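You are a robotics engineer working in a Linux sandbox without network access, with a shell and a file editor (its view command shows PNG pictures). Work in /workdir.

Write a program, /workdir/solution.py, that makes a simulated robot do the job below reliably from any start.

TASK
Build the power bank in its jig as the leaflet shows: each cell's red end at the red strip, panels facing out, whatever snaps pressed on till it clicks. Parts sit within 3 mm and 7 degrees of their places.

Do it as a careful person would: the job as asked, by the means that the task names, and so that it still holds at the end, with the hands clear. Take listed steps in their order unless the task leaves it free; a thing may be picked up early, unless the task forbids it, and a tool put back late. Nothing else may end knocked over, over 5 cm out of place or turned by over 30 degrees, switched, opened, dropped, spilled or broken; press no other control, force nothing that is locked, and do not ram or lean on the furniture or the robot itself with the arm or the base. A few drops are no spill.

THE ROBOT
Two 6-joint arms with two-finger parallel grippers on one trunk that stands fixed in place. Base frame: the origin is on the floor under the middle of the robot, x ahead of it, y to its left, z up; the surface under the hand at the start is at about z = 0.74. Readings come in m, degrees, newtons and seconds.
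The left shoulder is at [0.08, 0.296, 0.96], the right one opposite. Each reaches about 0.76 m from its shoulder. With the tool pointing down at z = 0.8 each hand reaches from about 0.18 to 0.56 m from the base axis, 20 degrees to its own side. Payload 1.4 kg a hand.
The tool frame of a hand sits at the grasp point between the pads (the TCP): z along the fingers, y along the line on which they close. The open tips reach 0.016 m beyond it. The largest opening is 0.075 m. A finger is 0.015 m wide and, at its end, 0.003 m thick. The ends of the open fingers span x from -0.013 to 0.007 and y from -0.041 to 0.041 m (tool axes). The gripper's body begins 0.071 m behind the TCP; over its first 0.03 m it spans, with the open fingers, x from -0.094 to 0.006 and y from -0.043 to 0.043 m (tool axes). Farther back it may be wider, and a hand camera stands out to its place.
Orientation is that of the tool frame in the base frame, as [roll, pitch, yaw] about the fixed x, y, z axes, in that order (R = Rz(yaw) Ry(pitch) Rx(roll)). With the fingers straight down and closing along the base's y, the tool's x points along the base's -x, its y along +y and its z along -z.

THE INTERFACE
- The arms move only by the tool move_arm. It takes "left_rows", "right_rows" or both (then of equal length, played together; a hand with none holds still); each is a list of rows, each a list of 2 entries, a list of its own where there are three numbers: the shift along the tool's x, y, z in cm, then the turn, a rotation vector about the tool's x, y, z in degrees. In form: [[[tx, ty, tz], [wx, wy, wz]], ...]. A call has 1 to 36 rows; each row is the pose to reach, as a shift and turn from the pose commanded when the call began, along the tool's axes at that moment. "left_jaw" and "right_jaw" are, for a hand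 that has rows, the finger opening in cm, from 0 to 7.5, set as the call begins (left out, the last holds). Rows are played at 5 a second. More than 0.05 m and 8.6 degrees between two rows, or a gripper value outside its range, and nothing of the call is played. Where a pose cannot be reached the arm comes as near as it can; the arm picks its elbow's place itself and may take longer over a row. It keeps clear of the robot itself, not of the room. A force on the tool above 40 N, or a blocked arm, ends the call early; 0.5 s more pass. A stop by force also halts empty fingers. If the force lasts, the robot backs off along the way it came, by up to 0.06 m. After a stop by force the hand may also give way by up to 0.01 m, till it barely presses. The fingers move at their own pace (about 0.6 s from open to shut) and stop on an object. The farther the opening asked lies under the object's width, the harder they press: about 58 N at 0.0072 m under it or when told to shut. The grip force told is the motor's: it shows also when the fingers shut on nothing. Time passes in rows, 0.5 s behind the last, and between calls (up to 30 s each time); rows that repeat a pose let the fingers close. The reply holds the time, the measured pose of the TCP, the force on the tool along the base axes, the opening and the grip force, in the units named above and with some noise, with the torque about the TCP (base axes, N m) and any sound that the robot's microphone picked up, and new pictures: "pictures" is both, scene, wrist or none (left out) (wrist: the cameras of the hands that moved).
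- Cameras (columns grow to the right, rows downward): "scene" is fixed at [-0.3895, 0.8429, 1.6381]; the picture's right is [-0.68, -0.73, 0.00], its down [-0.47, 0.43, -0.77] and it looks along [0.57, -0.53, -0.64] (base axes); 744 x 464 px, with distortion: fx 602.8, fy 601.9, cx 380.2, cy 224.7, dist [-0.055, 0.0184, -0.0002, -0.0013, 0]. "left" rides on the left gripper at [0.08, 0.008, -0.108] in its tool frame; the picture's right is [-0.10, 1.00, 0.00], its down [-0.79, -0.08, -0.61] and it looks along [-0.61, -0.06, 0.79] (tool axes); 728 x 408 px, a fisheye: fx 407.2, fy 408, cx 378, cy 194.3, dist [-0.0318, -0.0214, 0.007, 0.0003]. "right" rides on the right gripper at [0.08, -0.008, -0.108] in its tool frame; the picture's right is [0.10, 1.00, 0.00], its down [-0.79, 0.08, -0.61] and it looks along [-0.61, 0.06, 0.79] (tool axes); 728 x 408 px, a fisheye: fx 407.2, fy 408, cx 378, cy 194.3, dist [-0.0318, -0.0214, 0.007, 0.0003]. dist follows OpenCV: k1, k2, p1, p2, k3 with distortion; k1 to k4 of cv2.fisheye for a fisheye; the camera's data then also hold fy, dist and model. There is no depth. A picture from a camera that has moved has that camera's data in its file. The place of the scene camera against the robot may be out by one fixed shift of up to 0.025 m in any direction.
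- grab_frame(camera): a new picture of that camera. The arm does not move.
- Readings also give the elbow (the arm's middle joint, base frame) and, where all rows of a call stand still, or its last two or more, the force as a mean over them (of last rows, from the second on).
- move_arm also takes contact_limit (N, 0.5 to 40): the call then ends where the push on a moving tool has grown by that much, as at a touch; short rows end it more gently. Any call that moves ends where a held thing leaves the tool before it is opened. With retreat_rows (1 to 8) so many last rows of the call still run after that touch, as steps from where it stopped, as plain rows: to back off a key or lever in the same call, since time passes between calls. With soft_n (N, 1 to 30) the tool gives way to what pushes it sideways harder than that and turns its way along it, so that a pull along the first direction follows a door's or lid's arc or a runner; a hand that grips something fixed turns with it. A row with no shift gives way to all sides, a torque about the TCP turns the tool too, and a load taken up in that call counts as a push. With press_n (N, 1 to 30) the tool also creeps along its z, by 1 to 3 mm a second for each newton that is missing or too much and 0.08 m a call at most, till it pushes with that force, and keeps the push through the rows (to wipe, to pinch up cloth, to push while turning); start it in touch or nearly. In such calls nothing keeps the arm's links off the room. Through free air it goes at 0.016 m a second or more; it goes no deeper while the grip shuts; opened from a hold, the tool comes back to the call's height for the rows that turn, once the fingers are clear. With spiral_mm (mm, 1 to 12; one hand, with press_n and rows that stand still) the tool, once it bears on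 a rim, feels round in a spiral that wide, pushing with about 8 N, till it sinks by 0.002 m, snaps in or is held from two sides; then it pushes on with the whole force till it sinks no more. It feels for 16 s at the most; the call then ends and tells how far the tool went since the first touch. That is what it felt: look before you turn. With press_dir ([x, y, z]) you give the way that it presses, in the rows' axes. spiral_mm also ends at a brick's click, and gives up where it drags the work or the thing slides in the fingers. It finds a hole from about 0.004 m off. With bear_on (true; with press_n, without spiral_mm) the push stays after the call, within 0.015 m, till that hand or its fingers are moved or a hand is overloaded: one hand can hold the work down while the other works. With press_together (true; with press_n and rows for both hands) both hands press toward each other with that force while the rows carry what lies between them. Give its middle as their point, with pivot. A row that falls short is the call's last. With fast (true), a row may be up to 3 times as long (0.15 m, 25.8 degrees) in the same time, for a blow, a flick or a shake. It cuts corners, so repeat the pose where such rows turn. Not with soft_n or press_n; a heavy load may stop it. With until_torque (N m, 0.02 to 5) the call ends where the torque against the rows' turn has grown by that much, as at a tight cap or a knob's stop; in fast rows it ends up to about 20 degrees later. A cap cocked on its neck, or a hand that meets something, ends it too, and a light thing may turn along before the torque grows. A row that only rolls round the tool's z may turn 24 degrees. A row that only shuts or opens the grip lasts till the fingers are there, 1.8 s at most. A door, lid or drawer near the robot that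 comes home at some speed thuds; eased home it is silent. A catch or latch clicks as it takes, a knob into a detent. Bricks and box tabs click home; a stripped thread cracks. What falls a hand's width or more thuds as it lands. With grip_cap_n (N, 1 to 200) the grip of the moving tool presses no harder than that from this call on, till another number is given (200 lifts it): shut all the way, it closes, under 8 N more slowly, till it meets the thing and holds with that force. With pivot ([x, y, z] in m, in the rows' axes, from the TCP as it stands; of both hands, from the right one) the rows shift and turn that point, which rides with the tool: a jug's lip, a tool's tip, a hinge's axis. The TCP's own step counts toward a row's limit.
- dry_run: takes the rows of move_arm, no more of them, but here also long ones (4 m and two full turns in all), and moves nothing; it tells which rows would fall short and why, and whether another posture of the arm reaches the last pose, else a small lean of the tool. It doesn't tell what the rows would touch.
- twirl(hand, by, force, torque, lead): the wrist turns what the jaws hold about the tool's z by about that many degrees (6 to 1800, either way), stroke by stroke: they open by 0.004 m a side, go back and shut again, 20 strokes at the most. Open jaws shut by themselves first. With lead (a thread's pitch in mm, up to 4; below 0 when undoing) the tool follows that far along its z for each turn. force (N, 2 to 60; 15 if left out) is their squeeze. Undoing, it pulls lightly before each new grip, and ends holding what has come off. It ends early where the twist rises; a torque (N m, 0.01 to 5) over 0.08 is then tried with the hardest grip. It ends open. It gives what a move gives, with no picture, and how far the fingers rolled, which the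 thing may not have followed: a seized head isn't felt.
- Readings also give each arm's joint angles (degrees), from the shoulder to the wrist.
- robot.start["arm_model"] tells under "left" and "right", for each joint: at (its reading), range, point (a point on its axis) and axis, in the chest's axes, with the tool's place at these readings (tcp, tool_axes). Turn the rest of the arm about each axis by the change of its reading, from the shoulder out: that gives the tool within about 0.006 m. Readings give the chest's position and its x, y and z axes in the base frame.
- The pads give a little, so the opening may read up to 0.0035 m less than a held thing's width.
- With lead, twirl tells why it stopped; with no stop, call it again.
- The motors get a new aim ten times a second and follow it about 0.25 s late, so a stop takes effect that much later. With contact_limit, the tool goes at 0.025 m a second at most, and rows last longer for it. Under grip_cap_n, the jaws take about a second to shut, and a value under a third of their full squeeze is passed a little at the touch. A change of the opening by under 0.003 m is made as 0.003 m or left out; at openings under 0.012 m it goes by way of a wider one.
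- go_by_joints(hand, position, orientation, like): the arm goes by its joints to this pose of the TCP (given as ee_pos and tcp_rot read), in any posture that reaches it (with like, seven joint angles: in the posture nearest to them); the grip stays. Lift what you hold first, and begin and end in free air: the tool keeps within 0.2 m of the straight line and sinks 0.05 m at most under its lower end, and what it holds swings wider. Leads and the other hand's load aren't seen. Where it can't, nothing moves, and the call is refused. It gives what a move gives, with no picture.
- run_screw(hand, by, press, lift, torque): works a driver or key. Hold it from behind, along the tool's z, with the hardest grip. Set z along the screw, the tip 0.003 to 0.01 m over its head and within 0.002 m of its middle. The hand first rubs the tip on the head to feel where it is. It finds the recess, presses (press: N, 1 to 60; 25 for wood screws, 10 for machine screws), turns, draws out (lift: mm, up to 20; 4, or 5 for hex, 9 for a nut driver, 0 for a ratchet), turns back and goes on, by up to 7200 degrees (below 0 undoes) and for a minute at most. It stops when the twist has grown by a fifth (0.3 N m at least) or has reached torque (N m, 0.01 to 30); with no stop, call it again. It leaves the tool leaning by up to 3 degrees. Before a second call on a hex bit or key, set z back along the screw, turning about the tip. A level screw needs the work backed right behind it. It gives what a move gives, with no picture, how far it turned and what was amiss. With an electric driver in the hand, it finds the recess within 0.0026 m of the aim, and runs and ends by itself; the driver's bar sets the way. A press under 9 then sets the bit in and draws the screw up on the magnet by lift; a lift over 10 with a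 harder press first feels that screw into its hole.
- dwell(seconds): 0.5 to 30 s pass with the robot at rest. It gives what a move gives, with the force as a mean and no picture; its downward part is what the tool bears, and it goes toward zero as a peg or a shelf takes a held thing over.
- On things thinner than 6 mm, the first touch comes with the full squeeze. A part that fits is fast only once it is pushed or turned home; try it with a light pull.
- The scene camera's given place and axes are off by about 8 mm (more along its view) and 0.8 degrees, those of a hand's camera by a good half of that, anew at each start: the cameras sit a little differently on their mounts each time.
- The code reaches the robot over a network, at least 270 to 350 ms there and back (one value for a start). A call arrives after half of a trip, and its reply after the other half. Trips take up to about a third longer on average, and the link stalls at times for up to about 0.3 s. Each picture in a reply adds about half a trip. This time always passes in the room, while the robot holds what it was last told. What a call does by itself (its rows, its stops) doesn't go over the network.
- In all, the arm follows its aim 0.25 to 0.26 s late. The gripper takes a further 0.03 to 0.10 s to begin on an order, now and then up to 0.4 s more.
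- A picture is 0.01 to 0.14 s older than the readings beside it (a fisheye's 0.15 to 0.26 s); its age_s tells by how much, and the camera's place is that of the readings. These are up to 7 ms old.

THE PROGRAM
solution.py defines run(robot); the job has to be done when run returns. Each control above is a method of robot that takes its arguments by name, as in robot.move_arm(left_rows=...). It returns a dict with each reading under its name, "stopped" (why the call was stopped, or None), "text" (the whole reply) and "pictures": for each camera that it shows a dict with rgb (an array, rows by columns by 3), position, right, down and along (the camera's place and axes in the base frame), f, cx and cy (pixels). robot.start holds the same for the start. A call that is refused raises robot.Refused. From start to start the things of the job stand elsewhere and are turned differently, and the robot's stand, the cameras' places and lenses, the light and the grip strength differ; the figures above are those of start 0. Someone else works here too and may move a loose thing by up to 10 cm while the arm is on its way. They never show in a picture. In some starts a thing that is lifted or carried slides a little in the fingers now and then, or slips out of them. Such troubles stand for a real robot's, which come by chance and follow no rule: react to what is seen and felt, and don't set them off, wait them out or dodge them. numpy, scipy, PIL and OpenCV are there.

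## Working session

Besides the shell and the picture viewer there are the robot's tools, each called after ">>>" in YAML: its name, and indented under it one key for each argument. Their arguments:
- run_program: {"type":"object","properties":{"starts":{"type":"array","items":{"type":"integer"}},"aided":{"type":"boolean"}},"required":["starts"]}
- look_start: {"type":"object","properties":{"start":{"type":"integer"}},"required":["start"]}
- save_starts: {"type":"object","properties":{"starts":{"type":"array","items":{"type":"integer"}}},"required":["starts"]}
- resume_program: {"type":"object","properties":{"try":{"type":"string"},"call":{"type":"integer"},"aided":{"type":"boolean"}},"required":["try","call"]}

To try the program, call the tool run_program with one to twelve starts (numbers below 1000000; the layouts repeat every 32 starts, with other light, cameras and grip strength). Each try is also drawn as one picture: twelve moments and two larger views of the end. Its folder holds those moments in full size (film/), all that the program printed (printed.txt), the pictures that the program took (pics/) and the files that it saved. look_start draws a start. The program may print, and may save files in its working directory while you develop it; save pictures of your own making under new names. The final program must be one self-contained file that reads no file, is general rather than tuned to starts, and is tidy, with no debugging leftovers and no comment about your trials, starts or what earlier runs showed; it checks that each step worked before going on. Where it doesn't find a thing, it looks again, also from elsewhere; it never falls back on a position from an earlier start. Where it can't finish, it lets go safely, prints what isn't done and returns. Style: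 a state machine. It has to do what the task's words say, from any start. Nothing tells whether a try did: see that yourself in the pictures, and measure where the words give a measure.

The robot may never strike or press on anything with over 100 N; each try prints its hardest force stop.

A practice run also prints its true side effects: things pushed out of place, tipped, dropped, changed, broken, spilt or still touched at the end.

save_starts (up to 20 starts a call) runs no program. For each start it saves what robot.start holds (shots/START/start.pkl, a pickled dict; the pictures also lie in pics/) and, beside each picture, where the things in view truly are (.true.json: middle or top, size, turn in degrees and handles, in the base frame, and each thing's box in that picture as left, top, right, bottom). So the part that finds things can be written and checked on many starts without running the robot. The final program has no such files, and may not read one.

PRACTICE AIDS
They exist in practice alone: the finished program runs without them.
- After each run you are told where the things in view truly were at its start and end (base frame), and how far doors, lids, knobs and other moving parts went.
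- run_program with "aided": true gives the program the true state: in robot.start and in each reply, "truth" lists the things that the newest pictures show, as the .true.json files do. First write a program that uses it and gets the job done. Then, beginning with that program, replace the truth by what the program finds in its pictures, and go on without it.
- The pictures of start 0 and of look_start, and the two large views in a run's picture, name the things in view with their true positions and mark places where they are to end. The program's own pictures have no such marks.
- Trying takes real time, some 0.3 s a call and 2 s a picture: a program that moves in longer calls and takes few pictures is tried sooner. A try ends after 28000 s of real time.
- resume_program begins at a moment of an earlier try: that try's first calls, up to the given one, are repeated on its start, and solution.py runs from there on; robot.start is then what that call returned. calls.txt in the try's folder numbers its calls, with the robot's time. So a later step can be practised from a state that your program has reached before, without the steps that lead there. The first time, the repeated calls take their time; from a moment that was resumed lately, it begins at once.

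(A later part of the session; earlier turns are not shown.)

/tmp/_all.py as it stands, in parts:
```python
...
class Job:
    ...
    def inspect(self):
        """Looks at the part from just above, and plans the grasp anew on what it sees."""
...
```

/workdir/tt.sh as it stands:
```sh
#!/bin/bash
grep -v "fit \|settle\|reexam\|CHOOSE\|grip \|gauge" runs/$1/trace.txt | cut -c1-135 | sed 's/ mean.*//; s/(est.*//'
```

```bash
cd /workdir && ./tt.sh 020_start4 | grep -v "measure True" | cut -c1-110 | awk 'NR>0' | head -330
```

```text
[14] overview 417.9 39.4 740.0 trays 2 missing [] 36s
[15] inspect red strip left cost 0.3 final roll 0 pitch 0 at 0 0 17 open 17.3 true 530 352 757 y-88 t0 
[28]   hop -0.0 -0.0 -> 1.3 0.9 7.7 0.1 p=0.00
[29]   hop 0.5 -0.1 -> 0.8 -1.5 8.2 0.0 p=0.00
[30]   hop 0.5 -0.1 -> 2.7 0.5 8.0 0.0 p=0.00
[31]   hop 0.5 -0.1 -> 0.8 -1.3 8.0 0.0 p=0.00
[32]   hop 0.5 -0.1 -> 1.4 1.0 7.9 0.1 p=0.00
[32] ** insert -> bring setbacks 0.5 true 457 55 767 y90 t0 
[38]   hop 0.5 -0.1 -> 1.6 0.7 8.1 -0.1 p=0.00
[39]   hop 0.4 -0.1 -> 0.7 0.1 6.9 -0.1 p=0.00
[40]   hop 0.5 -0.3 -> 0.7 0.3 6.4 -0.1 p=0.00
[41]   hop 0.9 -0.5 -> 0.1 0.5 2.8 0.1 p=0.96
[45]   check 0.73 0.54 d 0.2 0.5 0.2 0.2 0.1 -0.0 true 458 57 758 y90 t0 
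[45] DONE 15 left
[47] inspect black strip left cost 0.3 final roll 0 pitch 0 at 0 0 17 open 17.3 true 485 351 757 y-88 t0 
[60]   hop -0.0 -0.0 -> 1.4 0.5 7.6 0.1 p=0.00
[61]   hop 0.5 -0.1 -> 1.3 0.1 7.4 0.1 p=0.00
[62]   hop 0.2 -0.2 -> 0.4 -0.8 6.8 0.2 p=0.00
[63]   hop 0.3 0.2 -> 1.2 0.8 9.0 0.1 p=0.00
[64]   hop 0.4 -0.1 -> 1.4 0.6 8.9 0.0 p=0.00
[64] ** insert -> bring setbacks 0.5 true 389 56 767 y90 t0 
[69]   hop 0.4 0.0 -> 0.2 0.2 3.0 -0.2 p=0.99
[73]   check 0.58 0.55 d -0.1 -0.7 0.8 -1.8 0.6 -0.1 true 386 58 758 y90 t0 
[73] DONE 14 left
[74] inspect cell left cost 0.8 final roll 0 pitch -1 at 0 0 12 open 32.0 true 304 435 749 y-67 t0 
[83]   hop 0.0 -0.0 -> -0.2 -0.1 4.7 0.0 p=0.98
[91]    !! heard: snap
[91]   press True 
[92] DONE 13 left
[93] inspect cell left cost 0.7 final roll 1 pitch -1 at 0 0 12 open 32.0 true 413 276 758 y-88 t0 
[105]   hop 0.0 -0.0 -> 0.0 -0.4 5.9 0.1 p=0.96
[114]    !! heard: snap
[114]   press True 
[115] DONE 12 left
[116] inspect cell left cost 0.8 final roll -4 pitch -4 at 0 0 12 open 32.0 true 398 379 760 y-101 t18 
[129]   hop 0.0 -0.0 -> 0.5 0.1 7.0 -0.0 p=0.92
[139]    !! heard: snap
[139]   press True 
[140] DONE 11 left
[141] inspect cell left cost 1.0 final roll 5 pitch -15 at 0 7 12 open 32.0 true 428 204 756 y-167 t11 
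[154]   hop 0.0 -0.0 -> 1.0 1.0 6.8 -0.3 p=0.87
[163]    !! heard: snap
[163]   press True 
[164] DONE 10 left
[167] inspect cell left cost 5.0 DETOUR roll 0 pitch -2 at 0 -13 12 open 32.0 true 383 323 758 y91 t21 
[174] ** take -> choose setbacks 1 true 383 322 758 y91 t22 
[175] inspect cell left cost 4.0 DETOUR roll 4 pitch -7 at 0 5 12 open 32.0 true 417 434 757 y126 t16 
[187] inspect cell left cost 0.7 final roll 0 pitch -1 at 0 0 12 open 32.0 true 267 297 749 y0 t49 
[198]   hop 0.0 -0.0 -> 0.2 0.1 5.9 0.2 p=0.96
[206]    !! heard: snap
[206]   press True 
[207] DONE 9 left
[208] inspect cell left cost 5.7 DETOUR roll -5 pitch 14 at -3 0 13 open 79.0 true 382 323 758 y91 t21 
[222] inspect cell right cost 1.0 final roll 0 pitch 5 at 0 -7 13 open 32.0 true 281 147 749 y61 t37 
[233]   hop 0.0 -0.0 -> -0.6 1.4 4.8 0.1 p=0.96
[235]    !! heard: pop
[241]    !! heard: snap
[241]   press True 
[242] DONE 8 left
[243] inspect circuit board right cost 0.6 final roll 0 pitch 0 at 9 0 14 open 42.4 true 409 -257 761 y-93 t0 
[259]   hop 0.0 -0.0 -> -2.3 0.9 -0.4 0.2 p=0.37
[260]   hop -1.0 -0.1 -> -1.6 -0.2 -0.1 0.2 p=0.10
[261]   hop -1.7 0.2 -> -2.8 1.0 -0.2 0.2 p=0.00
[262]   hop -2.5 -0.8 -> -2.2 0.6 -0.2 -0.9 p=0.00
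[263]   hop -2.5 -0.8 -> -2.0 -0.4 -0.5 -1.0 p=0.00
[263] ** insert -> bring setbacks 0.5 true 421 -39 759 y-91 t3 
[268]   hop -1.8 -1.8 -> -2.1 -0.1 -0.4 -0.3 p=0.00
[269]   hop -1.8 -1.8 -> -1.3 0.2 -0.4 -0.4 p=0.00
[270]   hop -1.8 -1.8 -> -2.0 -1.1 -0.2 -0.3 p=0.00
[271]   hop -2.1 -2.1 -> -1.3 -1.1 -0.7 -0.7 p=0.00
[272]   hop -2.1 -2.1 -> -2.6 -1.8 -0.3 -0.6 p=0.00
[272] ** insert -> bring setbacks 1.0 true 420 -40 759 y-91 t2 
[278]   hop -3.5 0.7 -> -3.9 1.7 3.4 -0.2 p=0.00
[279]   hop -3.5 0.7 -> -2.8 1.8 3.8 -0.3 p=0.00
[280]   hop -3.5 0.7 -> -3.0 1.1 3.5 -0.3 p=0.00
[281]   hop -1.5 -0.5 -> -1.7 -0.2 -1.0 -0.2 p=0.16
[282]   hop -1.7 -0.5 -> -2.1 -0.1 -1.1 -0.2 p=0.25
[282] ** insert -> bring setbacks 1.5 true 422 -41 758 y-90 t2 
[287]   hop -1.7 -0.5 -> -1.7 0.7 -0.7 -0.4 p=0.04
[288]   hop -2.5 -1.2 -> -2.2 -0.1 -1.0 0.9 p=0.01
[289]   hop -2.5 -1.2 -> -1.5 0.4 -0.5 0.8 p=0.00
[290]   hop -2.5 -1.2 -> -3.4 -0.6 -1.3 1.0 p=0.00
[291]   hop -2.5 -1.2 -> -3.3 -0.5 -0.9 1.0 p=0.00
[291] ** insert -> bring setbacks 2.0 true 421 -40 758 y-89 t1 
[296]   hop -0.2 1.1 -> -1.4 0.3 2.0 -0.3 p=0.00
[297]   hop -0.2 1.1 -> -1.1 1.2 2.5 -0.5 p=0.00
[298]   hop -0.2 1.1 -> -1.1 1.3 2.6 -0.5 p=0.00
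[299]   hop -0.2 1.1 -> 1.1 -0.5 3.5 -0.5 p=0.00
[300]   hop -1.7 0.2 -> -0.7 0.6 3.4 -0.1 p=0.00
[300] ** insert -> put_aside setbacks 3.5 true 422 -42 763 y-90 t1 
[300] ** put_aside -> put_down setbacks 3.5 true 422 -42 763 y-90 t1 
[307] inspect circuit board left cost 0.7 final roll 0 pitch 7 at 8 0 15 open 42.4 true 283 -7 745 y-90 t0 
[319]   hop -0.0 -0.0 -> -0.6 1.0 -1.1 -0.0 p=0.90
[323]   check 0.58 0.74 d -1.1 0.0 0.1 0.5 -0.1 0.0 true 421 -39 758 y-90 t0 
[323] DONE 7 left
[326] inspect display right cost 1.5 final roll 0 pitch -7 at 0 -1 13 open 28.0 true 227 -312 747 y-138 t0 
[338]   hop 0.0 -0.0 -> -1.5 1.2 1.4 0.1 p=0.16
[339]   hop 0.0 -0.4 -> -0.1 -0.7 0.3 0.0 p=0.92
[340]    !! heard: snap
[340]   press True 1.7 0.1 -0.3 -0.2
[343] DONE 6 left
[345] inspect lamp panel left cost 0.8 final roll -5 pitch 21 at 0 -4 19 open 17.6 true 415 -142 760 y-93 t0 
[359]   hop 0.0 -0.0 -> -0.5 1.1 7.3 -0.0 p=0.44
[360]   hop -0.2 0.8 -> -0.2 1.2 7.1 0.1 p=0.38
[361]   hop -0.2 1.1 -> 0.9 3.3 7.2 0.1 p=0.01
[362]   hop 0.2 2.1 -> -0.2 0.7 2.9 0.1 p=0.95
[366]   check 0.79 0.74 d -1.3 -1.6 1.8 0.0 2.9 0.1 true 422 144 761 y-90 t0 
[366] DONE 5 left
[368] inspect port panel right cost 0.3 final roll 0 pitch 0 at 0 0 18 open 17.6 true 412 -192 760 y-93 t0 
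[380]   hop 0.0 -0.0 -> 0.3 -0.7 4.9 0.2 p=0.95
[385]   check 0.45 0.61 d -0.1 -1.9 2.4 -1.7 -0.5 0.2 true 421 -62 761 y-90 t0 
[385] DONE 4 left
[386] inspect bar right cost 0.1 final roll 0 pitch 7 at 1 0 14 open 26.0 true 484 -265 758 y-93 t0 
[397]   hop 0.0 -0.0 -> 0.1 0.2 0.8 -0.0 p=0.82
[398]    !! heard: snap
[398]   press True 0.8 0.5 -0.2 -0.0
[401] DONE 3 left
[403] inspect bar right cost 0.3 final roll 0 pitch 14 at 3 0 14 open 26.0 true 532 -267 758 y-93 t0 
[411]   measure False 1.8 1.2 21.8 -0.4 true 440 53 794 y90 t0 
[417]   measure False 0.6 -0.2 8.4 -0.1 true 435 56 780 y90 t1 
[418]   hop 0.0 -0.0 -> 0.5 0.5 1.6 -0.1 p=0.31
[419]    !! heard: snap
[419]   press True 0.2 0.8 -0.9 -0.1
[422] DONE 2 left
[424] inspect lid left cost 1.3 final roll 20 pitch 0 at 0 0 22 open 28.5 true 580 15 762 y-113 t0 
[433]   measure False -1.5 -2.7 23.6 -0.1 true 420 41 806 y-90 t3 
[439]   measure False 1.2 1.1 18.8 -0.0 true 421 38 803 y-90 t1 
[440]   hop -0.0 -0.0 -> 0.2 1.4 0.8 -0.0 p=0.72
[441]    !! heard: snap
[441]   press True 1.4 0.4 -1.8 -0.2
[444] DONE 1 left
[448] inspect button right cost 1.3 final roll 0 pitch 23 at 5 -0 15 open 28.7 true 477 -435 745 y-154 t0 
[460]   hop 0.0 -0.0 -> -0.9 0.7 0.9 -0.1 p=0.79
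[463]    !! stopped in row 8 (right hand): the arm was blocked (hand on something outside); the commanded pose
[463] ** HALTED stopped in row 8 (right hand): the arm was blocked (hand on something outside); the commanded 
[463]   press False -0.9 0.4 -0.3 -0.1
[463] ** insert -> bring setbacks 0.5 true 422 118 783 y-25 t1 
[470]   hop -0.4 0.3 -> -1.1 0.7 0.8 0.0 p=0.47
[473]    !! stopped in row 8 (right hand): the arm was blocked (hand on something outside); the commanded pose
[473] ** HALTED stopped in row 8 (right hand): the arm was blocked (hand on something outside); the commanded 
[473]   press False -1.4 -0.4 -0.3 0.2
[473] ** insert -> bring setbacks 1.0 true 422 117 783 y-25 t1 
[474]    !! heard: snap
[480]   measure False 1.5 -0.6 4.3 -0.0 true 419 115 794 y-23 t4 
[481]   hop -0.7 0.0 -> 0.0 1.0 -7.2 0.0 p=0.96
[484]    !! stopped in row 8 (right hand): the arm was blocked (hand on something outside); the commanded pose
[484] ** HALTED stopped in row 8 (right hand): the arm was blocked (hand on something outside); the commanded 
[484]   press False -0.5 0.1 -8.1 -0.0
[484] ** insert -> bring setbacks 1.5 true 422 117 783 y-23 t2 
[487]   measure False 1.5 -2.4 6.0 0.2 true 418 115 796 y-22 t5 
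[488]   measure False 3.2 -75.0 18.7 0.5 true 345 113 809 y-21 t7 
[489]   measure False 34.0 -92.5 24.8 1.1 true 327 83 815 y-20 t10 
[494]   measure False -20.7 -6.3 12.8 2.3 true 412 139 805 y-18 t9 
[495]    !! heard: pop
[495]   hop -0.4 0.6 -> -11.2 5.2 3.4 0.8 p=0.01
[496]   hop -0.5 0.6 -> -6.6 3.5 11.5 1.4 p=0.00
[497]   hop -0.5 0.6 -> -8.0 4.7 9.6 1.5 p=0.00
[498]   hop -0.6 0.6 -> -7.7 3.8 9.7 1.7 p=0.00
[499]   hop -1.3 0.1 -> -6.2 1.3 11.9 2.6 p=0.00
[499] ** insert -> bring setbacks 2.0 true 421 124 804 y-18 t8 
[500]   measure False -0.9 0.8 24.8 -0.0 true 423 116 816 y-21 t4 
[501]   measure False 0.9 -76.1 32.1 0.2 true 346 114 823 y-21 t3 
[502]   measure False 40.4 -76.9 31.4 -0.2 true 344 76 821 y-21 t3 
[507]   measure False -6.5 1.8 11.2 0.1 true 422 124 803 y-20 t6 
[508]   hop 2.7 0.2 -> -6.1 -1.1 10.2 2.3 p=0.00
[509]   hop 2.7 0.2 -> -5.2 -3.2 10.9 2.7 p=0.00
[510]   hop 2.7 0.2 -> -4.3 -4.3 11.2 2.8 p=0.00
[511]   hop 2.7 0.2 -> -4.3 -4.9 9.9 3.0 p=0.00
[512]   hop 2.7 0.2 -> -4.0 -3.8 11.1 3.3 p=0.00
[512] ** insert -> put_aside setbacks 3.5 true 415 122 803 y-17 t8 
[512] ** put_aside -> put_down setbacks 3.5 true 415 122 803 y-17 t8 
[519] inspect button left cost 0.3 final roll 0 pitch 0 at 1 0 14 open 28.7 true 299 -5 745 y-18 t0 
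[528]   measure False -0.2 -0.1 30.1 -0.2 true 421 118 814 y-20 t1 
[529]   measure False -1.9 -76.6 33.4 -0.3 true 345 121 817 y-20 t0 
[530]   measure False 38.7 -75.6 36.5 -0.3 true 346 80 820 y-20 t0 
[531]   measure False 0.5 58.9 38.2 -0.2 true 479 116 822 y-21 t0 
[536]   measure False -3.8 -1.1 21.9 -0.1 true 421 124 807 y-20 t1 
[537]   hop -0.0 -0.0 -> -3.7 -1.0 21.4 -0.1 p=0.00
[538]   hop -0.0 -0.0 -> -3.8 -0.9 21.4 0.0 p=0.00
[539]   hop -0.0 -0.0 -> -3.9 -0.9 21.4 0.2 p=0.00
[540]   hop -0.0 -0.0 -> -3.8 -0.7 21.4 0.2 p=0.00
[541]   hop -0.0 -0.0 -> -4.0 -0.7 21.4 0.3 p=0.00
[541] ** insert -> bring setbacks 4.5 true 421 124 807 y-20 t3 
[542]   measure False -2.5 -0.8 26.4 -0.4 true 420 120 810 y-21 t1 
[543]   measure False -4.0 -74.6 34.1 -0.4 true 347 123 818 y-20 t0 
[544]   measure False 37.3 -75.3 37.4 -0.4 true 346 82 821 y-20 t1 
[545]   measure False -0.0 59.0 37.6 -0.3 true 480 117 822 y-20 t1 
[550]   measure False -4.1 -1.1 22.0 -0.1 true 420 124 807 y-20 t2 
[551]   hop -0.0 -0.0 -> -4.2 -0.9 21.3 -0.1 p=0.00
[552]   hop -0.0 -0.0 -> -4.1 -0.8 21.1 0.2 p=0.00
[553]   hop -0.0 -0.0 -> -4.1 -0.8 21.2 0.2 p=0.00
[554]   hop -0.0 -0.0 -> -4.2 -0.6 21.1 0.1 p=0.00
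[555]   hop -0.0 -0.0 -> -4.2 -0.6 21.2 0.3 p=0.00
[555] ** insert -> bring setbacks 5.0 true 421 124 807 y-19 t3 
[556]   measure False -2.7 -0.8 26.0 -0.4 true 420 120 810 y-20 t1 
[557]   measure False -2.8 -75.7 34.5 -0.5 true 346 122 818 y-20 t1 
[558]   measure False 37.4 -74.5 36.6 -0.4 true 347 81 821 y-20 t0 
[559]   measure False -0.4 59.1 37.6 -0.3 true 480 117 822 y-20 t0 
[564]   measure False -5.6 -0.6 20.6 0.0 true 421 125 805 y-19 t2 
[565]   hop -0.0 -0.0 -> -5.7 -0.4 20.1 0.1 p=0.00
[566]   hop -0.0 -0.0 -> -5.7 -0.4 20.3 0.4 p=0.00
[567]   hop -0.0 -0.0 -> -5.7 -0.5 20.3 0.4 p=0.00
[568]   hop -0.0 -0.0 -> -5.7 -0.7 20.4 0.4 p=0.00
[569]   hop -0.0 -0.0 -> -5.7 -0.7 20.4 0.4 p=0.00
[569] ** insert -> bring setbacks 5.5 true 421 126 806 y-19 t4 
[570]   measure False -1.0 0.6 30.2 -0.5 true 421 118 815 y-20 t1 
[571]   measure False -3.3 -73.6 33.5 -0.4 true 348 122 817 y-20 t1 
[572]   measure False 37.3 -74.1 36.7 -0.4 true 347 82 821 y-20 t1 
[573]   measure False -0.4 59.7 37.9 -0.2 true 480 117 822 y-20 t0 
[578]   measure False -5.2 -1.1 21.0 0.2 true 421 125 806 y-19 t2 
[579]   hop -0.0 -0.0 -> -5.4 -0.9 20.5 0.1 p=0.00
[580]   hop -0.0 -0.0 -> -5.3 -0.7 20.3 0.3 p=0.00
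[581]   hop -0.1 0.1 -> -5.3 -0.6 20.3 -0.0 p=0.00
[582]   hop -0.0 -0.0 -> -5.4 -0.7 20.3 0.3 p=0.00
[583]   hop -0.0 -0.0 -> -5.1 -0.8 20.6 0.6 p=0.00
[583] ** insert -> bring setbacks 6.0 true 421 125 806 y-19 t4 
[584]   measure False -1.3 0.2 30.2 -0.3 true 421 119 814 y-20 t1 
[585]   measure False -3.6 -73.8 33.7 -0.3 true 348 123 818 y-20 t0 
[586]   measure False 37.3 -74.1 35.2 -0.4 true 348 81 819 y-20 t0 
[587]   measure False -0.3 59.7 36.8 -0.3 true 480 117 821 y-20 t0 
[592]   measure False -4.8 -1.6 21.1 -0.1 true 420 124 806 y-19 t2 
[593]   hop -0.0 -0.0 -> -4.8 -1.4 20.8 0.0 p=0.00
[594]   hop -0.0 -0.0 -> -4.9 -1.4 20.7 0.2 p=0.00
[595]   hop -0.0 -0.0 -> -4.6 -1.2 20.6 0.2 p=0.00
[596]   hop -0.0 -0.0 -> -4.8 -1.1 20.7 0.3 p=0.00
[597]   hop -0.0 -0.0 -> -4.7 -1.0 20.7 0.3 p=0.00
[597] ** insert -> put_aside setbacks 7.5 true 421 125 806 y-19 t4 
[597] ** put_aside -> put_down setbacks 7.5 true 421 125 806 y-19 t4 
[605] inspect button left cost 0.3 final roll 0 pitch 0 at -1 -0 14 open 28.7 true 295 -2 745 y-19 t0 
[612]   measure False -0.3 -1.1 21.6 -0.1 true 420 117 806 y-41 t0 
[613]   measure False -1.5 -74.9 33.9 -0.3 true 347 121 818 y-41 t0 
[614]   measure False 38.4 -75.4 35.9 -0.4 true 346 80 820 y-41 t0 
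[615]   measure False -0.5 59.8 37.5 -0.2 true 481 117 822 y-41 t0 
[619]   measure False -0.8 -0.3 10.5 -0.4 true 421 120 795 y-41 t0 
[620]   hop -0.0 0.0 -> -2.1 -0.0 5.0 -0.3 p=0.00
[621]   hop 0.1 -0.1 -> -1.8 0.1 5.5 -0.4 p=0.00
[622]   hop -0.1 0.2 -> -1.9 0.3 5.0 -0.6 p=0.00
[623]   hop 0.1 -0.1 -> -2.0 -0.4 5.3 -0.1 p=0.00
[624]   hop 0.1 -0.1 -> -1.4 -0.1 5.6 -0.1 p=0.00
[624] ** insert -> bring setbacks 8.5 true 422 121 790 y-41 t1 
[625]   measure False -1.8 1.1 21.7 -0.4 true 422 120 806 y-41 t1 
[626]   measure False -3.2 -75.1 33.9 -0.6 true 347 122 818 y-41 t0 
[627]   measure False 37.4 -74.3 36.4 -0.5 true 347 81 821 y-41 t1 
[628]   measure False -0.1 59.8 38.4 -0.3 true 481 117 823 y-41 t0 
[632]   measure False -0.8 -0.2 11.4 -0.5 true 421 120 796 y-41 t0 
[633]   hop 0.1 -0.0 -> -1.9 -0.0 4.8 -0.4 p=0.00
[634]   hop 0.3 0.0 -> -1.9 -0.1 5.2 -0.8 p=0.00
[635]   hop 0.1 -0.1 -> -2.0 -0.1 5.5 -0.3 p=0.00
[636]   hop 0.1 -0.1 -> -1.4 -1.1 5.6 -0.3 p=0.00
[637]   hop 0.2 -0.0 -> -1.7 -0.9 5.4 -0.1 p=0.00
[637] ** insert -> bring setbacks 9.0 true 421 121 790 y-41 t1 
[638]   measure False -2.3 0.7 23.0 -0.3 true 422 119 807 y-41 t1 
[639]   measure False -3.4 -73.8 34.8 -0.3 true 348 122 819 y-41 t0 
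[640]   measure False 36.4 -74.4 36.4 -0.3 true 347 82 821 y-41 t0 
[641]   measure False 0.4 59.5 39.1 -0.3 true 481 116 823 y-41 t0 
[645]   measure False -0.7 -0.1 12.0 -0.4 true 422 119 796 y-41 t0 
[646]   hop 0.2 -0.0 -> -2.0 -0.3 4.7 -0.3 p=0.00
[647]   hop 0.2 -0.1 -> -2.6 0.6 4.9 -0.4 p=0.00
[648]   hop 0.2 -0.1 -> -2.3 -0.0 4.9 -0.3 p=0.00
[649]   hop 0.2 -0.1 -> -1.0 -1.5 5.5 -0.2 p=0.00
[650]   hop 0.2 -0.1 -> -1.2 -1.7 5.2 -0.2 p=0.00
[650] ** insert -> bring setbacks 9.5 true 420 121 790 y-41 t1 
[651]   measure False -2.0 -0.0 21.8 -0.4 true 421 120 806 y-41 t1 
[652]   measure False -3.1 -74.3 34.9 -0.4 true 348 122 819 y-41 t0 
[653]   measure False 37.4 -73.9 36.6 -0.5 true 348 81 821 y-41 t0 
[654]   measure False 0.1 59.0 39.0 -0.3 true 480 117 823 y-41 t1 
[658]   measure False -0.4 -0.4 10.9 -0.5 true 421 119 795 y-41 t0 
[659]   hop 0.1 -0.0 -> -1.5 -0.5 4.9 -0.9 p=0.00
[660]   hop 0.2 -0.1 -> -1.9 -0.6 5.1 -0.5 p=0.00
[661]   hop 0.2 -0.1 -> -1.6 -0.1 5.1 -0.5 p=0.00
[662]   hop 0.2 -0.1 -> -1.6 0.2 5.6 -0.5 p=0.00
[663]   hop 0.2 -0.1 -> -1.5 -0.6 5.2 -0.4 p=0.00
[663] ** insert -> bring setbacks 10.0 true 421 121 790 y-41 t1 
[664]   measure False -1.8 0.5 22.3 -0.5 true 422 119 807 y-41 t1 
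[665]   measure False -2.4 -75.1 35.5 -0.5 true 347 121 819 y-41 t0 
[666]   measure False 36.2 -75.3 36.6 -0.5 true 347 82 821 y-41 t0 
[667]   measure False 0.1 59.1 37.0 -0.4 true 480 117 822 y-41 t0 
[671]   measure False -0.1 -0.3 12.1 -0.6 true 422 119 796 y-41 t0 
[672]   hop 0.2 -0.1 -> -0.3 2.7 8.4 -0.5 p=0.00
[673]   hop 0.2 -0.1 -> -2.4 1.2 4.8 -0.4 p=0.00
[674]   hop 0.2 -0.1 -> -1.4 -0.1 5.4 -0.5 p=0.00
[675]   hop 0.2 -0.1 -> -1.3 -0.9 5.7 -0.4 p=0.00
[676]   hop 0.1 -0.0 -> -1.3 -0.6 5.6 -0.7 p=0.00
[676] ** insert -> give_up setbacks 11.5 true 421 120 790 y-41 t1 
[681] ** give_up -> finish setbacks 11.5 true 294 -2 745 y-42 t0 
```

```bash
cd /workdir && ./tt.sh 020_start3 | grep -v "measure True\|heard: snap" | cut -c1-100 | awk '/ hop /{printf "%s %s %s %s %s|", $6,$7,$8,$9,$10; next} {print}' | cut -c1-260
```

```text
[14] overview 418.8 -10.5 740.0 trays 2 missing [] 36s
[15] inspect red strip left cost 0.3 final roll 0 pitch 0 at 0 0 17 open 17.3 true 529 300 757 y-90 
-1.1 -0.5 6.4 -0.0 p=0.14|-0.0 -1.0 6.4 -0.1 p=0.01|0.2 -0.7 2.0 -0.1 p=0.95|[33]   check 0.68 0.47 d 0.3 0.0 0.3 1.9 0.5 0.1 true 458 7 758 y-90 t0 
[33] DONE 15 left
[34] inspect black strip left cost 0.3 final roll 0 pitch 0 at 0 0 17 open 17.3 true 483 300 757 y-9
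-0.3 0.2 3.3 0.2 p=0.89|[49]   check 0.53 0.47 d 1.5 0.4 0.9 6.3 0.7 -0.0 true 388 7 758 y90 t0 
[50]   check 0.63 0.44 d -0.0 0.5 -0.1 1.8 0.4 0.5 true 388 7 758 y90 t0 
[50] DONE 14 left
[51] inspect cell left cost 0.8 final roll 0 pitch -2 at 0 0 12 open 32.0 true 350 509 749 y-149 t0 
-0.1 1.0 5.9 0.0 p=0.94|[71]   press True 
[72] DONE 13 left
[73] inspect cell left cost 0.7 final roll -1 pitch -2 at 0 0 12 open 32.0 true 409 228 758 y-90 t0 
0.7 1.2 5.4 -0.1 p=0.95|[92]   press True 
[93] DONE 12 left
[94] inspect cell left cost 0.9 final roll 1 pitch -3 at 0 1 12 open 32.0 true 433 177 760 y136 t31 
-2.9 -4.9 13.7 -0.0 p=0.00|1.8 1.4 6.0 -0.1 p=0.94|[115]   press True 
[116] DONE 11 left
[117] inspect cell left cost 0.7 final roll 1 pitch 0 at 0 0 12 open 32.0 true 409 324 758 y-90 t1 
1.3 1.1 5.0 -0.1 p=0.96|[136]   press True 
[137] DONE 10 left
[140] inspect cell right cost 1.8 final roll -16 pitch -15 at 0 6 12 open 32.0 true 364 251 756 y-10
-0.9 1.7 7.0 0.2 p=0.63|-0.0 1.4 6.3 0.2 p=0.71|-0.3 1.1 6.4 0.2 p=0.72|0.6 1.5 6.4 0.2 p=0.70|-0.4 1.0 6.4 0.2 p=0.69|[159] ** insert -> bring setbacks 0.5 true 423 -25 766 y91 t153 
-0.7 2.5 14.9 0.1 p=0.00|1.0 1.8 6.3 0.0 p=0.99|[173]   press True 
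[174] DONE 9 left
[176] inspect cell left cost 3.8 DETOUR roll 0 pitch 0 at 0 0 12 open 32.0 true 306 373 749 y71 t0 
[190] inspect cell right cost 0.8 final roll 0 pitch -2 at 0 0 12 open 32.0 true 284 -6 749 y0 t9 
1.2 0.1 4.4 0.1 p=0.98|[211]    !! stopped in row 6 (right hand): the force on the tool passed its limit at 40 N (the readi
[211] ** HALTED stopped in row 6 (right hand): the force on the tool passed its limit at 40 N (the r
[211]   press False 
[212] ** tap -> check setbacks 0.5 true 422 -48 758 y-89 t27 
[215]   check 0.55 0.98 d -0.1 0.2 -1.2 -1.9 0.0 0.6 true 422 -48 758 y-89 t27 
[215] ** check -> tap setbacks 1.5 true 422 -48 758 y-89 t27 
[221]   press True 
[222] DONE 8 left
[223] inspect circuit board right cost 0.6 final roll 0 pitch 0 at 9 0 14 open 42.4 true 436 -344 76
-1.2 1.5 2.7 -0.1 p=0.01|-1.6 1.1 1.5 0.1 p=0.02|-1.1 1.1 -1.3 0.0 p=0.96|[241]   check 0.45 0.75 d 0.1 0.6 0.0 0.8 -0.7 -0.2 true 423 -91 758 y-90 t0 
[241] DONE 7 left
[243] inspect display right cost 0.5 final roll 0 pitch 8 at 1 -0 15 open 41.0 true 301 -354 747 y71
-1.1 1.0 0.7 -0.1 p=0.36|[260]   press True 0.5 0.8 0.6 0.2
[263] DONE 6 left
[264] inspect lamp panel right cost 0.7 final roll 0 pitch 21 at 0 -4 19 open 17.6 true 448 -230 760
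0.5 1.0 9.5 0.1 p=0.00|-0.5 1.1 9.5 0.1 p=0.00|-0.4 0.0 3.0 0.0 p=0.99|[282]   check 0.72 0.72 d 0.5 -0.5 1.2 -0.0 -1.6 0.2 true 423 92 761 y-90 t0 
[282] DONE 5 left
[283] inspect port panel right cost 0.3 final roll 0 pitch 0 at 0 0 18 open 17.6 true 443 -280 760 y
0.2 0.4 2.9 -0.1 p=0.99|[299]   check 0.51 0.65 d -0.1 -1.2 2.8 -1.2 -0.3 0.1 true 423 -114 761 y-90 t0 
[299] DONE 4 left
[300] inspect bar right cost 0.0 final roll 0 pitch 0 at 0 0 13 open 26.0 true 510 -357 758 y-96 t0 
[312]   measure False -0.4 0.4 22.1 -0.6 true 408 6 794 y89 t1 
[313]   measure False 2.9 -75.9 31.6 0.0 true 332 3 803 y90 t1 
[319]   measure False 0.7 1.2 10.1 -0.0 true 408 6 782 y90 t1 
-1.0 -0.1 0.2 -0.0 p=0.63|[323]   press False -0.2 -0.8 -0.2 0.3
[323] ** insert -> bring setbacks 0.5 true 407 6 772 y90 t0 
[324]   measure False -0.1 -0.5 18.4 0.3 true 407 6 790 y90 t0 
[325]   measure False 3.5 -74.8 30.5 0.3 true 334 2 801 y90 t1 
[331]   measure False 0.3 0.0 8.9 0.0 true 407 7 780 y90 t0 
-0.3 0.4 -0.1 -0.0 p=0.28|[335]   press False 0.3 -0.1 -0.6 0.1
[335] ** insert -> bring setbacks 1.0 true 407 7 772 y90 t0 
[336]   measure False -1.4 1.6 22.1 -0.0 true 409 8 793 y90 t0 
[337]   measure False 1.1 -74.8 30.7 0.2 true 333 4 801 y90 t0 
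[343]   measure False 1.9 -1.3 7.7 -0.0 true 406 5 779 y90 t0 
-1.1 1.9 2.9 -0.1 p=0.01|0.7 0.8 2.5 -0.0 p=0.01|-0.8 1.9 2.8 0.1 p=0.00|-0.4 1.4 2.5 0.1 p=0.00|-1.2 1.4 2.5 0.1 p=0.00|[348] ** insert -> bring setbacks 1.5 true 410 6 774 y90 t0 
[349]   measure False 0.8 0.1 19.7 0.1 true 408 5 791 y90 t0 
[350]   measure False 2.5 -73.2 32.9 0.1 true 335 2 803 y90 t1 
[354]   measure False -0.4 0.0 12.5 -0.2 true 407 8 784 y90 t0 
-1.4 2.1 2.7 -0.2 p=0.00|-0.5 -0.3 0.3 -0.2 p=1.00|[359]   press False -0.2 0.1 0.6 -0.2
[359] ** insert -> bring setbacks 2.0 true 407 7 772 y90 t0 
[360]   measure False -0.8 0.7 19.7 -0.3 true 408 8 791 y90 t0 
[361]   measure False 1.4 -76.0 31.3 0.0 true 332 4 802 y90 t1 
[367]   measure False 1.3 -1.9 6.8 -0.2 true 405 6 778 y90 t0 
-1.1 1.6 2.3 -0.2 p=0.00|-0.5 0.1 0.7 -0.2 p=0.99|[372]   press False -0.8 -1.9 -0.2 0.1
[372] ** insert -> put_aside setbacks 3.5 true 407 7 772 y90 t0 
[372] ** put_aside -> put_down setbacks 3.5 true 407 7 772 y90 t0 
[379] inspect bar right cost 0.0 final roll 0 pitch 0 at 0 0 13 open 26.0 true 558 -362 758 y-96 t0 
[391]   measure False -0.5 1.3 22.4 -0.5 true 409 5 796 y89 t0 
[392]   measure False -0.7 -75.4 29.9 0.0 true 332 5 803 y90 t1 
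[397]   measure False 0.5 -0.2 11.0 -0.1 true 407 6 784 y90 t1 
-0.4 0.4 0.7 -0.0 p=0.57|[401]   press False 1.1 1.3 0.8 -0.1
[401] ** insert -> bring setbacks 4.5 true 409 5 774 y90 t0 
[402]   measure False 0.1 1.5 23.3 -0.1 true 409 5 796 y90 t0 
[403]   measure False 2.0 -74.5 30.1 0.1 true 334 2 802 y90 t1 
[408]   measure False -0.0 0.1 9.6 -0.1 true 408 6 782 y90 t0 
-0.4 0.6 1.0 -0.1 p=0.20|[412]   press False -0.6 -0.1 0.4 -0.1
[412] ** insert -> bring setbacks 5.0 true 407 7 773 y90 t0 
[413]   measure False -1.0 2.3 23.7 -0.2 true 410 7 796 y90 t1 
[414]   measure False 0.7 -74.4 30.0 0.0 true 334 4 802 y90 t0 
[415]   measure False 40.2 -74.8 31.3 -0.2 true 332 -35 803 y90 t0 
[420]   measure False 1.2 -0.3 9.0 -0.2 true 407 5 781 y90 t0 
-2.3 1.4 1.7 -0.1 p=0.00|-1.2 0.0 0.3 -0.2 p=0.03|-3.3 1.2 1.8 -0.1 p=0.00|-1.1 -0.5 0.6 -0.1 p=0.01|-1.8 -1.0 0.5 0.3 p=0.00|[425] ** insert -> bring setbacks 5.5 true 407 7 773 y90 t0 
[426]   measure False -0.9 0.2 20.7 0.2 true 407 7 793 y90 t0 
[427]   measure False 1.1 -74.2 30.7 0.2 true 334 3 802 y90 t1 
[432]   measure False 0.2 -0.2 8.7 -0.1 true 407 6 781 y90 t0 
-1.5 -0.0 0.9 -0.1 p=0.00|-2.0 -0.5 0.9 0.4 p=0.00|-3.1 1.2 1.8 0.0 p=0.00|-2.6 0.4 1.3 0.0 p=0.00|-2.0 -0.5 0.9 0.1 p=0.00|[437] ** insert -> bring setbacks 6.0 true 407 7 773 y90 t0 
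[438]   measure False -0.9 0.1 21.2 0.0 true 408 7 793 y90 t0 
[439]   measure False 1.6 -74.0 30.6 0.2 true 334 3 801 y90 t1 
[444]   measure False -0.4 -0.4 10.9 -0.1 true 407 7 783 y90 t1 
-0.5 0.4 0.3 -0.1 p=0.00|1.2 -1.4 1.1 -0.1 p=0.00|-1.9 -0.8 0.2 0.0 p=0.00|-1.0 -0.2 0.4 0.4 p=0.00|-1.1 -0.2 0.5 0.2 p=0.00|[449] ** insert -> put_aside setbacks 7.5 true 407 7 773 y90 t1 
[449] ** put_aside -> put_down setbacks 7.5 true 407 7 773 y90 t1 
[455] inspect bar right cost 1.6 final roll 0 pitch 0 at 0 0 14 open 26.0 true 266 -274 742 y90 t0 
[467]   measure False 0.0 1.1 21.0 -0.2 true 409 5 792 y-90 t1 
[468]   measure False 1.7 -74.8 31.8 0.1 true 333 4 803 y-90 t0 
[474]   measure False 1.2 -1.0 7.8 -0.0 true 406 5 779 y-90 t0 
0.5 1.4 1.8 -0.1 p=0.17|-0.2 2.3 2.1 -0.0 p=0.01|1.5 1.0 2.7 -0.0 p=0.00|-0.8 1.3 2.2 0.1 p=0.00|0.6 -0.4 2.3 0.1 p=0.00|[479] ** insert -> bring setbacks 8.5 true 408 4 774 y-90 t0 
[480]   measure False -2.1 2.9 23.7 0.1 true 411 8 795 y-90 t1 
[481]   measure False 3.0 -74.3 29.6 0.1 true 334 2 800 y-90 t0 
[486]   measure False -0.1 0.6 10.1 -0.0 true 408 6 782 y-90 t0 
-1.0 0.2 -0.2 -0.0 p=0.97|[488]   press True -1.1 0.1 -1.1 -0.1
[491] DONE 3 left
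[493] inspect bar left cost 1.6 final roll 0 pitch 0 at 0 0 14 open 26.0 true 254 -6 742 y90 t0 
[499]   measure False 2.5 -0.9 20.6 -0.1 true 437 5 791 y90 t0 
[500]   measure False -2.6 -75.3 29.6 -0.5 true 364 10 800 y90 t1 
[501]   measure False 40.0 -74.3 34.8 -0.5 true 365 -33 804 y90 t1 
[505]   measure False -0.2 0.0 8.3 -0.2 true 438 7 778 y90 t1 
0.5 0.8 1.6 -0.3 p=0.24|0.5 1.0 1.2 -0.3 p=0.24|0.4 0.9 1.0 -0.3 p=0.28|0.2 0.8 0.9 -0.4 p=0.28|0.1 0.8 0.9 -0.4 p=0.28|[510] ** insert -> bring setbacks 0.5 true 439 7 771 y89 t0 
[511]   measure False 1.7 2.6 19.3 -0.8 true 441 6 789 y89 t0 
[512]   measure False -2.1 -76.6 28.9 -0.3 true 362 9 798 y90 t1 
[513]   measure False 40.7 -74.9 34.0 -0.3 true 365 -34 803 y90 t1 
[517]   measure False -0.7 -1.0 8.5 -0.2 true 437 7 778 y90 t1 
-0.5 0.8 2.4 -0.4 p=0.43|[519]   press True -1.1 0.1 0.6 -0.4
[522] DONE 2 left
[525] inspect lid left cost 1.4 final roll 15 pitch 20 at -4 0 24 open 28.5 true 591 -5 762 y-90 t0 
[538]   measure False -4.0 -1.4 23.5 -0.4 true 422 -6 806 y-90 t1 
[544]   measure False 1.2 1.6 19.9 -0.3 true 424 -12 802 y-91 t0 
0.1 0.4 0.4 -0.3 p=0.87|[547]   press True -0.1 -0.6 -1.0 -0.4
[550] DONE 1 left
[554] inspect button right cost 0.3 final roll 0 pitch 0 at -1 -0 14 open 28.7 true 530 -159 745 y-1
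-2.4 0.8 3.6 0.1 p=0.01|0.0 0.9 1.0 -0.1 p=0.86|[576]    !! stopped in row 9 (right hand): the arm was blocked (hand on something outside); the comm
[576] ** HALTED stopped in row 9 (right hand): the arm was blocked (hand on something outside); the 
[576]   press False 2.4 0.3 1.1 0.3
[576] ** insert -> bring setbacks 0.5 true 423 67 785 y-157 t2 
-1.6 1.2 4.2 0.3 p=0.00|-0.6 -0.6 0.4 0.3 p=0.98|[587]    !! stopped in row 9 (right hand): the arm was blocked (hand on something outside); the comm
[587] ** HALTED stopped in row 9 (right hand): the arm was blocked (hand on something outside); the 
[587]   press False 0.9 -1.6 1.2 0.7
[587] ** insert -> bring setbacks 1.0 true 423 67 785 y-157 t2 
0.1 0.5 0.5 -0.0 p=0.99|[597]    !! stopped in row 8 (right hand): the arm was blocked (hand on something outside); the comm
[597] ** HALTED stopped in row 8 (right hand): the arm was blocked (hand on something outside); the 
[597]   press False 1.0 -0.8 1.1 0.2
[597] ** insert -> bring setbacks 1.5 true 423 67 785 y-158 t2 
-0.6 -0.1 0.3 0.3 p=0.99|[608]    !! stopped in row 8 (right hand): the arm was blocked (hand on something outside); the comm
[608] ** HALTED stopped in row 8 (right hand): the arm was blocked (hand on something outside); the 
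[608]   press False 0.4 -0.8 1.0 0.7
[608] ** insert -> bring setbacks 2.0 true 423 67 785 y-157 t2 
-1.3 1.4 3.6 0.3 p=0.00|-0.2 -0.0 0.6 0.3 p=1.00|[619]    !! stopped in row 8 (right hand): the arm was blocked (hand on something outside); the comm
[619] ** HALTED stopped in row 8 (right hand): the arm was blocked (hand on something outside); the 
[619]   press False 0.5 -1.9 1.1 0.8
[619] ** insert -> put_aside setbacks 3.5 true 423 67 785 y-157 t2 
[619] ** put_aside -> put_down setbacks 3.5 true 423 67 785 y-157 t2 
[630] inspect button left cost 0.3 final roll 0 pitch 0 at -1 -0 14 open 28.7 true 298 -6 745 y-158 
0.3 0.6 0.9 -0.6 p=0.86|[648]   press False 1.2 -0.1 1.5 -1.3
[648] ** insert -> bring setbacks 4.5 true 424 67 784 y155 t0 
[653]   measure False 0.1 -0.1 10.6 -0.9 true 422 67 792 y155 t0 
0.0 0.8 1.9 -1.0 p=0.63|[657]   press False 1.1 0.2 2.4 -1.7
[657] ** insert -> bring setbacks 5.0 true 423 67 784 y155 t0 
[658]   measure False 1.9 1.6 21.5 -1.0 true 424 66 803 y155 t0 
0.7 1.4 1.3 -1.2 p=0.04|[667]   press False 1.4 0.2 0.7 -1.7
[667] ** insert -> bring setbacks 5.5 true 426 69 788 y154 t1 
[668]   measure False 0.9 -0.0 18.9 -0.9 true 426 69 805 y155 t1 
0.5 -0.1 1.4 -0.5 p=0.00|0.5 0.3 1.3 -0.3 p=0.00|1.0 -0.1 1.1 -0.3 p=0.00|1.9 -1.3 1.1 0.5 p=0.00|1.0 -0.2 1.3 0.2 p=0.00|[678] ** insert -> bring setbacks 6.0 true 422 68 784 y157 t1 
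1.0 -0.8 1.1 0.5 p=0.00|0.5 0.3 1.1 -8.4 p=0.00|0.1 0.7 1.2 -8.5 p=0.00|0.1 1.1 1.3 -8.5 p=0.00|0.1 0.9 1.1 -8.5 p=0.00|[688] ** insert -> put_aside setbacks 7.5 true 423 68 784 y148 t0 
[688] ** put_aside -> put_down setbacks 7.5 true 423 68 784 y148 t0 
[695] inspect button right cost 0.3 final roll 0 pitch 0 at 1 0 14 open 28.7 true 295 -5 745 y147 t0
-1.1 1.7 3.6 -0.0 p=0.02|-1.9 0.9 4.0 0.1 p=0.00|-0.4 0.0 0.7 0.1 p=0.98|[711]   press True -0.5 -1.5 -0.7 0.1
[714] DONE 0 left
```

```bash
cd /workdir && cat > tt.sh <<'E'
#!/bin/bash
grep -v "fit \|settle\|reexam\|CHOOSE\|grip \|gauge\|measure True\|heard: snap" runs/$1/trace.txt | cut -c1-135 | sed 's/ mean.*//; s/(est.*//' | awk '/ hop /{printf "%s %s %s|", $6,$7,$8; next} /measure False/{printf "m?"; next} /press True/{printf "SNAP "; next} /DONE/{print "ok" $1; next} /inspect.*final/{printf "%s %s %s%s c%s r%s p%s: ",$1,$3,$4,$5,$(NF-19),$(NF-16),$(NF-14); next} {print}' | cut -c1-250
E
./tt.sh 020_start16; echo; ./tt.sh 020_start17
```

```text
[14] overview 418.5 -9.8 740.0 trays 2 missing [] 37s
[16] red stripleft cleft rfinal p5: 0.2 0.2 2.7|[34]   check 0.69 0.50 d 0.5 0.0 0.4 -2.1 1.4 -0.2 true 457 9 758 y-90 t0 
ok[34]
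[36] black stripleft cleft rfinal p0: -0.0 0.9 8.7|-0.3 0.5 9.4|0.5 0.0 9.4|-1.0 0.1 8.8|-0.1 0.3 9.2|[53] ** insert -> bring setbacks 0.5 true 389 10 767 y-90 t0 
0.7 -0.2 9.6|0.4 0.1 9.6|0.5 -0.1 9.4|-1.1 -1.6 12.0|0.4 -0.1 9.4|[61] ** insert -> bring setbacks 1.0 true 387 6 766 y-90 t0 
0.6 0.3 9.5|-0.4 -0.0 7.5|-0.5 -0.1 6.9|-0.4 -0.3 6.4|-0.8 -0.6 6.2|[71] ** insert -> bring setbacks 1.5 true 387 14 764 y-90 t2 
2.5 0.0 5.1|1.6 0.7 4.7|1.1 -0.6 5.9|0.8 -0.3 5.6|1.0 -0.6 5.6|[79] ** insert -> bring setbacks 2.0 true 386 11 764 y-90 t2 
0.5 1.1 5.0|0.3 0.1 4.7|1.3 -0.5 5.1|0.7 -0.7 4.9|0.8 -0.7 4.8|[88] ** insert -> put_aside setbacks 3.5 true 386 12 764 y-90 t3 
[88] ** put_aside -> bring setbacks 3.5 true 386 12 764 y-90 t3 
2.9 -1.1 11.9|2.3 -1.4 12.1|2.7 -1.1 12.0|2.4 -1.6 12.0|1.1 -1.3 12.2|[98] ** insert -> bring setbacks 4.0 true 384 8 772 y-90 t3 
1.0 0.8 4.3|[107]   check 0.00 0.00 d 0.0 0.0 0.0 0.0 0.0 0.0 true 387 8 758 y-90 t0 
[108]   check 0.66 0.46 d 1.0 0.1 0.5 1.6 0.6 0.6 true 387 8 758 y-90 t0 
ok[108]
[109] cell leftcost cleft rfinal p-1: 0.0 0.6 6.2|SNAP ok[130]
[131] cell leftcost cleft rfinal p0: 0.9 1.0 4.9|SNAP ok[153]
[154] cell leftcost cleft rfinal p0: 1.6 0.0 4.6|SNAP ok[179]
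[180] cell leftcost cleft rfinal p-1: 0.8 1.6 5.2|SNAP ok[206]
[207] cell leftcost cleft rfinal p4: 1.3 1.0 4.2|SNAP ok[226]
[227] inspect cell left cost 3.8 DETOUR roll 0 pitch -8 at 0 -1 12 open 32.0 true 226 366 749 y65 t0 
[241] cell rightcost cright rfinal p0: -0.6 0.7 4.3|[253]    !! heard: pop
SNAP ok[260]
[261] circuit boardright cright rfinal p0: 0.2 0.1 3.9|-1.3 0.7 2.2|-1.9 -0.0 -1.1|[280]   check 0.44 0.76 d -0.4 0.4 0.4 0.5 -1.1 -0.1 true 423 -89 758 y-90 t0 
ok[280]
[281] inspect display right cost 6.7 DETOUR roll 0 pitch 45 at 10 0 -11 open 41.0 true 422 -473 747 y-49 t90 
[298] inspect display right cost 5.0 DETOUR roll 0 pitch -41 at 12 -0 8 open 41.0 true 264 -155 747 y-80 t180 
[315] inspect display left cost 5.0 DETOUR roll 0 pitch 0 at -12 0 1 open 41.0 true 347 191 747 y-150 t90 
[330] inspect display right cost 6.5 DETOUR roll 0 pitch -30 at -8 0 -12 open 41.0 true 297 -81 747 y40 t90 
[344] display rightcost cright rfinal p0: -1.5 -0.1 1.3|0.0 -0.5 0.9|SNAP ok[360]
[362] lamp panelleft cleft rfinal p-16: -0.4 0.2 1.1|[380]   check 0.78 0.74 d 0.6 -1.9 1.8 -0.3 -3.0 0.1 true 421 93 761 y-90 t0 
ok[380]
[382] port panelright cright rfinal p0: 0.0 0.1 2.1|[401]   check 0.37 0.65 d 0.0 0.0 0.0 0.0 0.0 0.0 true 423 -113 762 y-90 t6 
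[402]   check 0.43 0.59 d 1.0 -0.1 0.6 0.3 0.6 -0.8 true 423 -113 762 y-90 t6 
ok[402]
[403] bar rightcost cright rfinal p0: m?m?m?-1.0 1.0 0.1|[420]   press False -2.6 0.1 1.2 -0.1
[420] ** insert -> bring setbacks 0.5 true 406 9 772 y90 t0 
m?m?m?-0.4 1.3 0.2|SNAP [431]    !! heard: pop
ok[433]
[434] bar rightcost cright rfinal p0: m?m?m?m?0.7 1.4 -0.2|SNAP ok[454]
[457] lid rightcost cright rfinal p-15: m?m?m?m?m?-0.6 -0.0 1.5|SNAP ok[483]
[486] button rightcost cright rfinal p0: -0.1 0.2 0.7|SNAP ok[502]

[14] overview 468.6 -10.3 740.0 trays 2 missing [] 31s
[15] red stripleft cleft rfinal p0: -0.7 -2.4 9.8|2.6 0.6 9.3|-1.2 -3.1 9.7|0.2 -0.7 9.5|2.5 1.4 9.9|[36] ** insert -> bring setbacks 0.5 true 508 4 766 y90 t1 
0.9 0.6 4.3|[46]   check 0.69 0.44 d 0.1 0.5 0.8 0.6 0.7 -0.3 true 506 9 758 y90 t0 
ok[46]
[47] black stripleft cleft rfinal p0: 2.0 0.8 7.4|3.0 0.7 7.3|0.7 0.7 7.1|0.6 -2.0 9.6|2.8 -0.3 6.9|[63] ** insert -> bring setbacks 0.5 true 436 6 767 y90 t0 
1.8 0.5 6.8|0.3 -0.5 3.7|[73]   check 0.52 0.53 d 0.2 0.5 0.2 6.5 -2.1 0.3 true 436 9 758 y90 t0 
[74]   check 0.66 0.43 d 0.1 0.3 -0.2 2.1 0.0 -0.1 true 436 9 758 y90 t0 
ok[74]
[75] cell leftcost cleft rfinal p0: 1.2 2.7 14.9|-0.0 0.5 4.5|SNAP ok[96]
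[97] cell leftcost cleft rfinal p1: 1.9 0.8 4.2|SNAP ok[121]
[122] inspect cell left cost 3.8 DETOUR roll 0 pitch -1 at 0 0 12 open 32.0 true 383 512 749 y155 t0 
[134] cell leftcost cleft rfinal p0: 0.3 0.2 4.7|SNAP ok[158]
[159] cell leftcost cleft rfinal p-1: 0.3 0.1 6.4|SNAP ok[181]
[182] cell leftcost cleft rfinal p-1: 2.3 -1.4 4.2|SNAP ok[201]
[204] cell rightcost cright rfinal p-9: -0.8 2.4 16.1|0.6 1.3 5.6|SNAP ok[230]
[231] circuit boardright cright rfinal p0: -0.6 0.8 -0.4|[249]   check 0.48 0.76 d -0.1 0.7 -0.2 0.2 -1.0 -0.2 true 474 -91 758 y-90 t0 
ok[249]
[251] display rightcost cright rfinal p0: -1.0 0.8 1.7|-0.2 -0.4 1.3|SNAP ok[271]
[272] lamp panelright cright rfinal p0: -0.7 0.2 9.8|-0.1 1.0 10.1|0.3 0.7 9.7|-1.6 -0.4 2.3|[291]   check 0.78 0.70 d 0.0 -0.6 1.0 -0.0 0.7 0.6 true 473 93 761 y-89 t0 
ok[291]
[292] port panelright cright rfinal p0: -0.1 -0.1 1.5|[309]   check 0.57 0.69 d 0.5 -0.6 0.7 -1.1 0.6 0.2 true 473 -113 761 y-90 t0 
ok[309]
[312] bar rightcost cright rfinal p-5: m?m?m?0.1 0.1 0.1|SNAP ok[332]
[333] bar rightcost cright rfinal p0: m?m?m?0.2 -0.1 1.7|[352] ** HALTED stopped in row 8 (right hand): the arm was blocked; the commanded pose is now the measured one
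SNAP ok[355]
[358] inspect lid right cost 4.8 DETOUR roll 15 pitch -20 at -4 0 23 open 28.5 true 625 -34 762 y88 t0 
[375] lid rightcost cright rfinal p0: m?m?m?m?0.9 -0.6 0.3|SNAP ok[395]
[395] ** choose -> search setbacks 1 
[396]    !! right hand out of reach, approached as far as the arm can: row 14 (row 14: the arm would meet the robot's body; short by 0.
[396] ** HALTED a pose is out of reach
[396] ** recover -> choose setbacks 2 
[396] ** choose -> search setbacks 3 
[399]    !! right hand out of reach, approached as far as the arm can: row 2 (row 2: the arm would meet the robot's body; short by 0.01
[399] ** HALTED a pose is out of reach
[399] ** recover -> choose setbacks 4 
[399] ** choose -> search setbacks 5 
[400] ** HALTED it found no way there; nothing moved
[400] ** recover -> choose setbacks 6 
[400] ** choose -> search setbacks 7 
[401] ** HALTED it found no way there; nothing moved
[401] ** recover -> choose setbacks 8 
[401] ** choose -> search setbacks 9 
[404]    !! right hand out of reach, approached as far as the arm can: row 2 (row 2: the arm would meet the robot's body; short by 0.01
[404] ** HALTED a pose is out of reach
[404] ** recover -> choose setbacks 10 
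[404] ** choose -> give_up setbacks 11 
[404] ** give_up -> finish setbacks 11 
```

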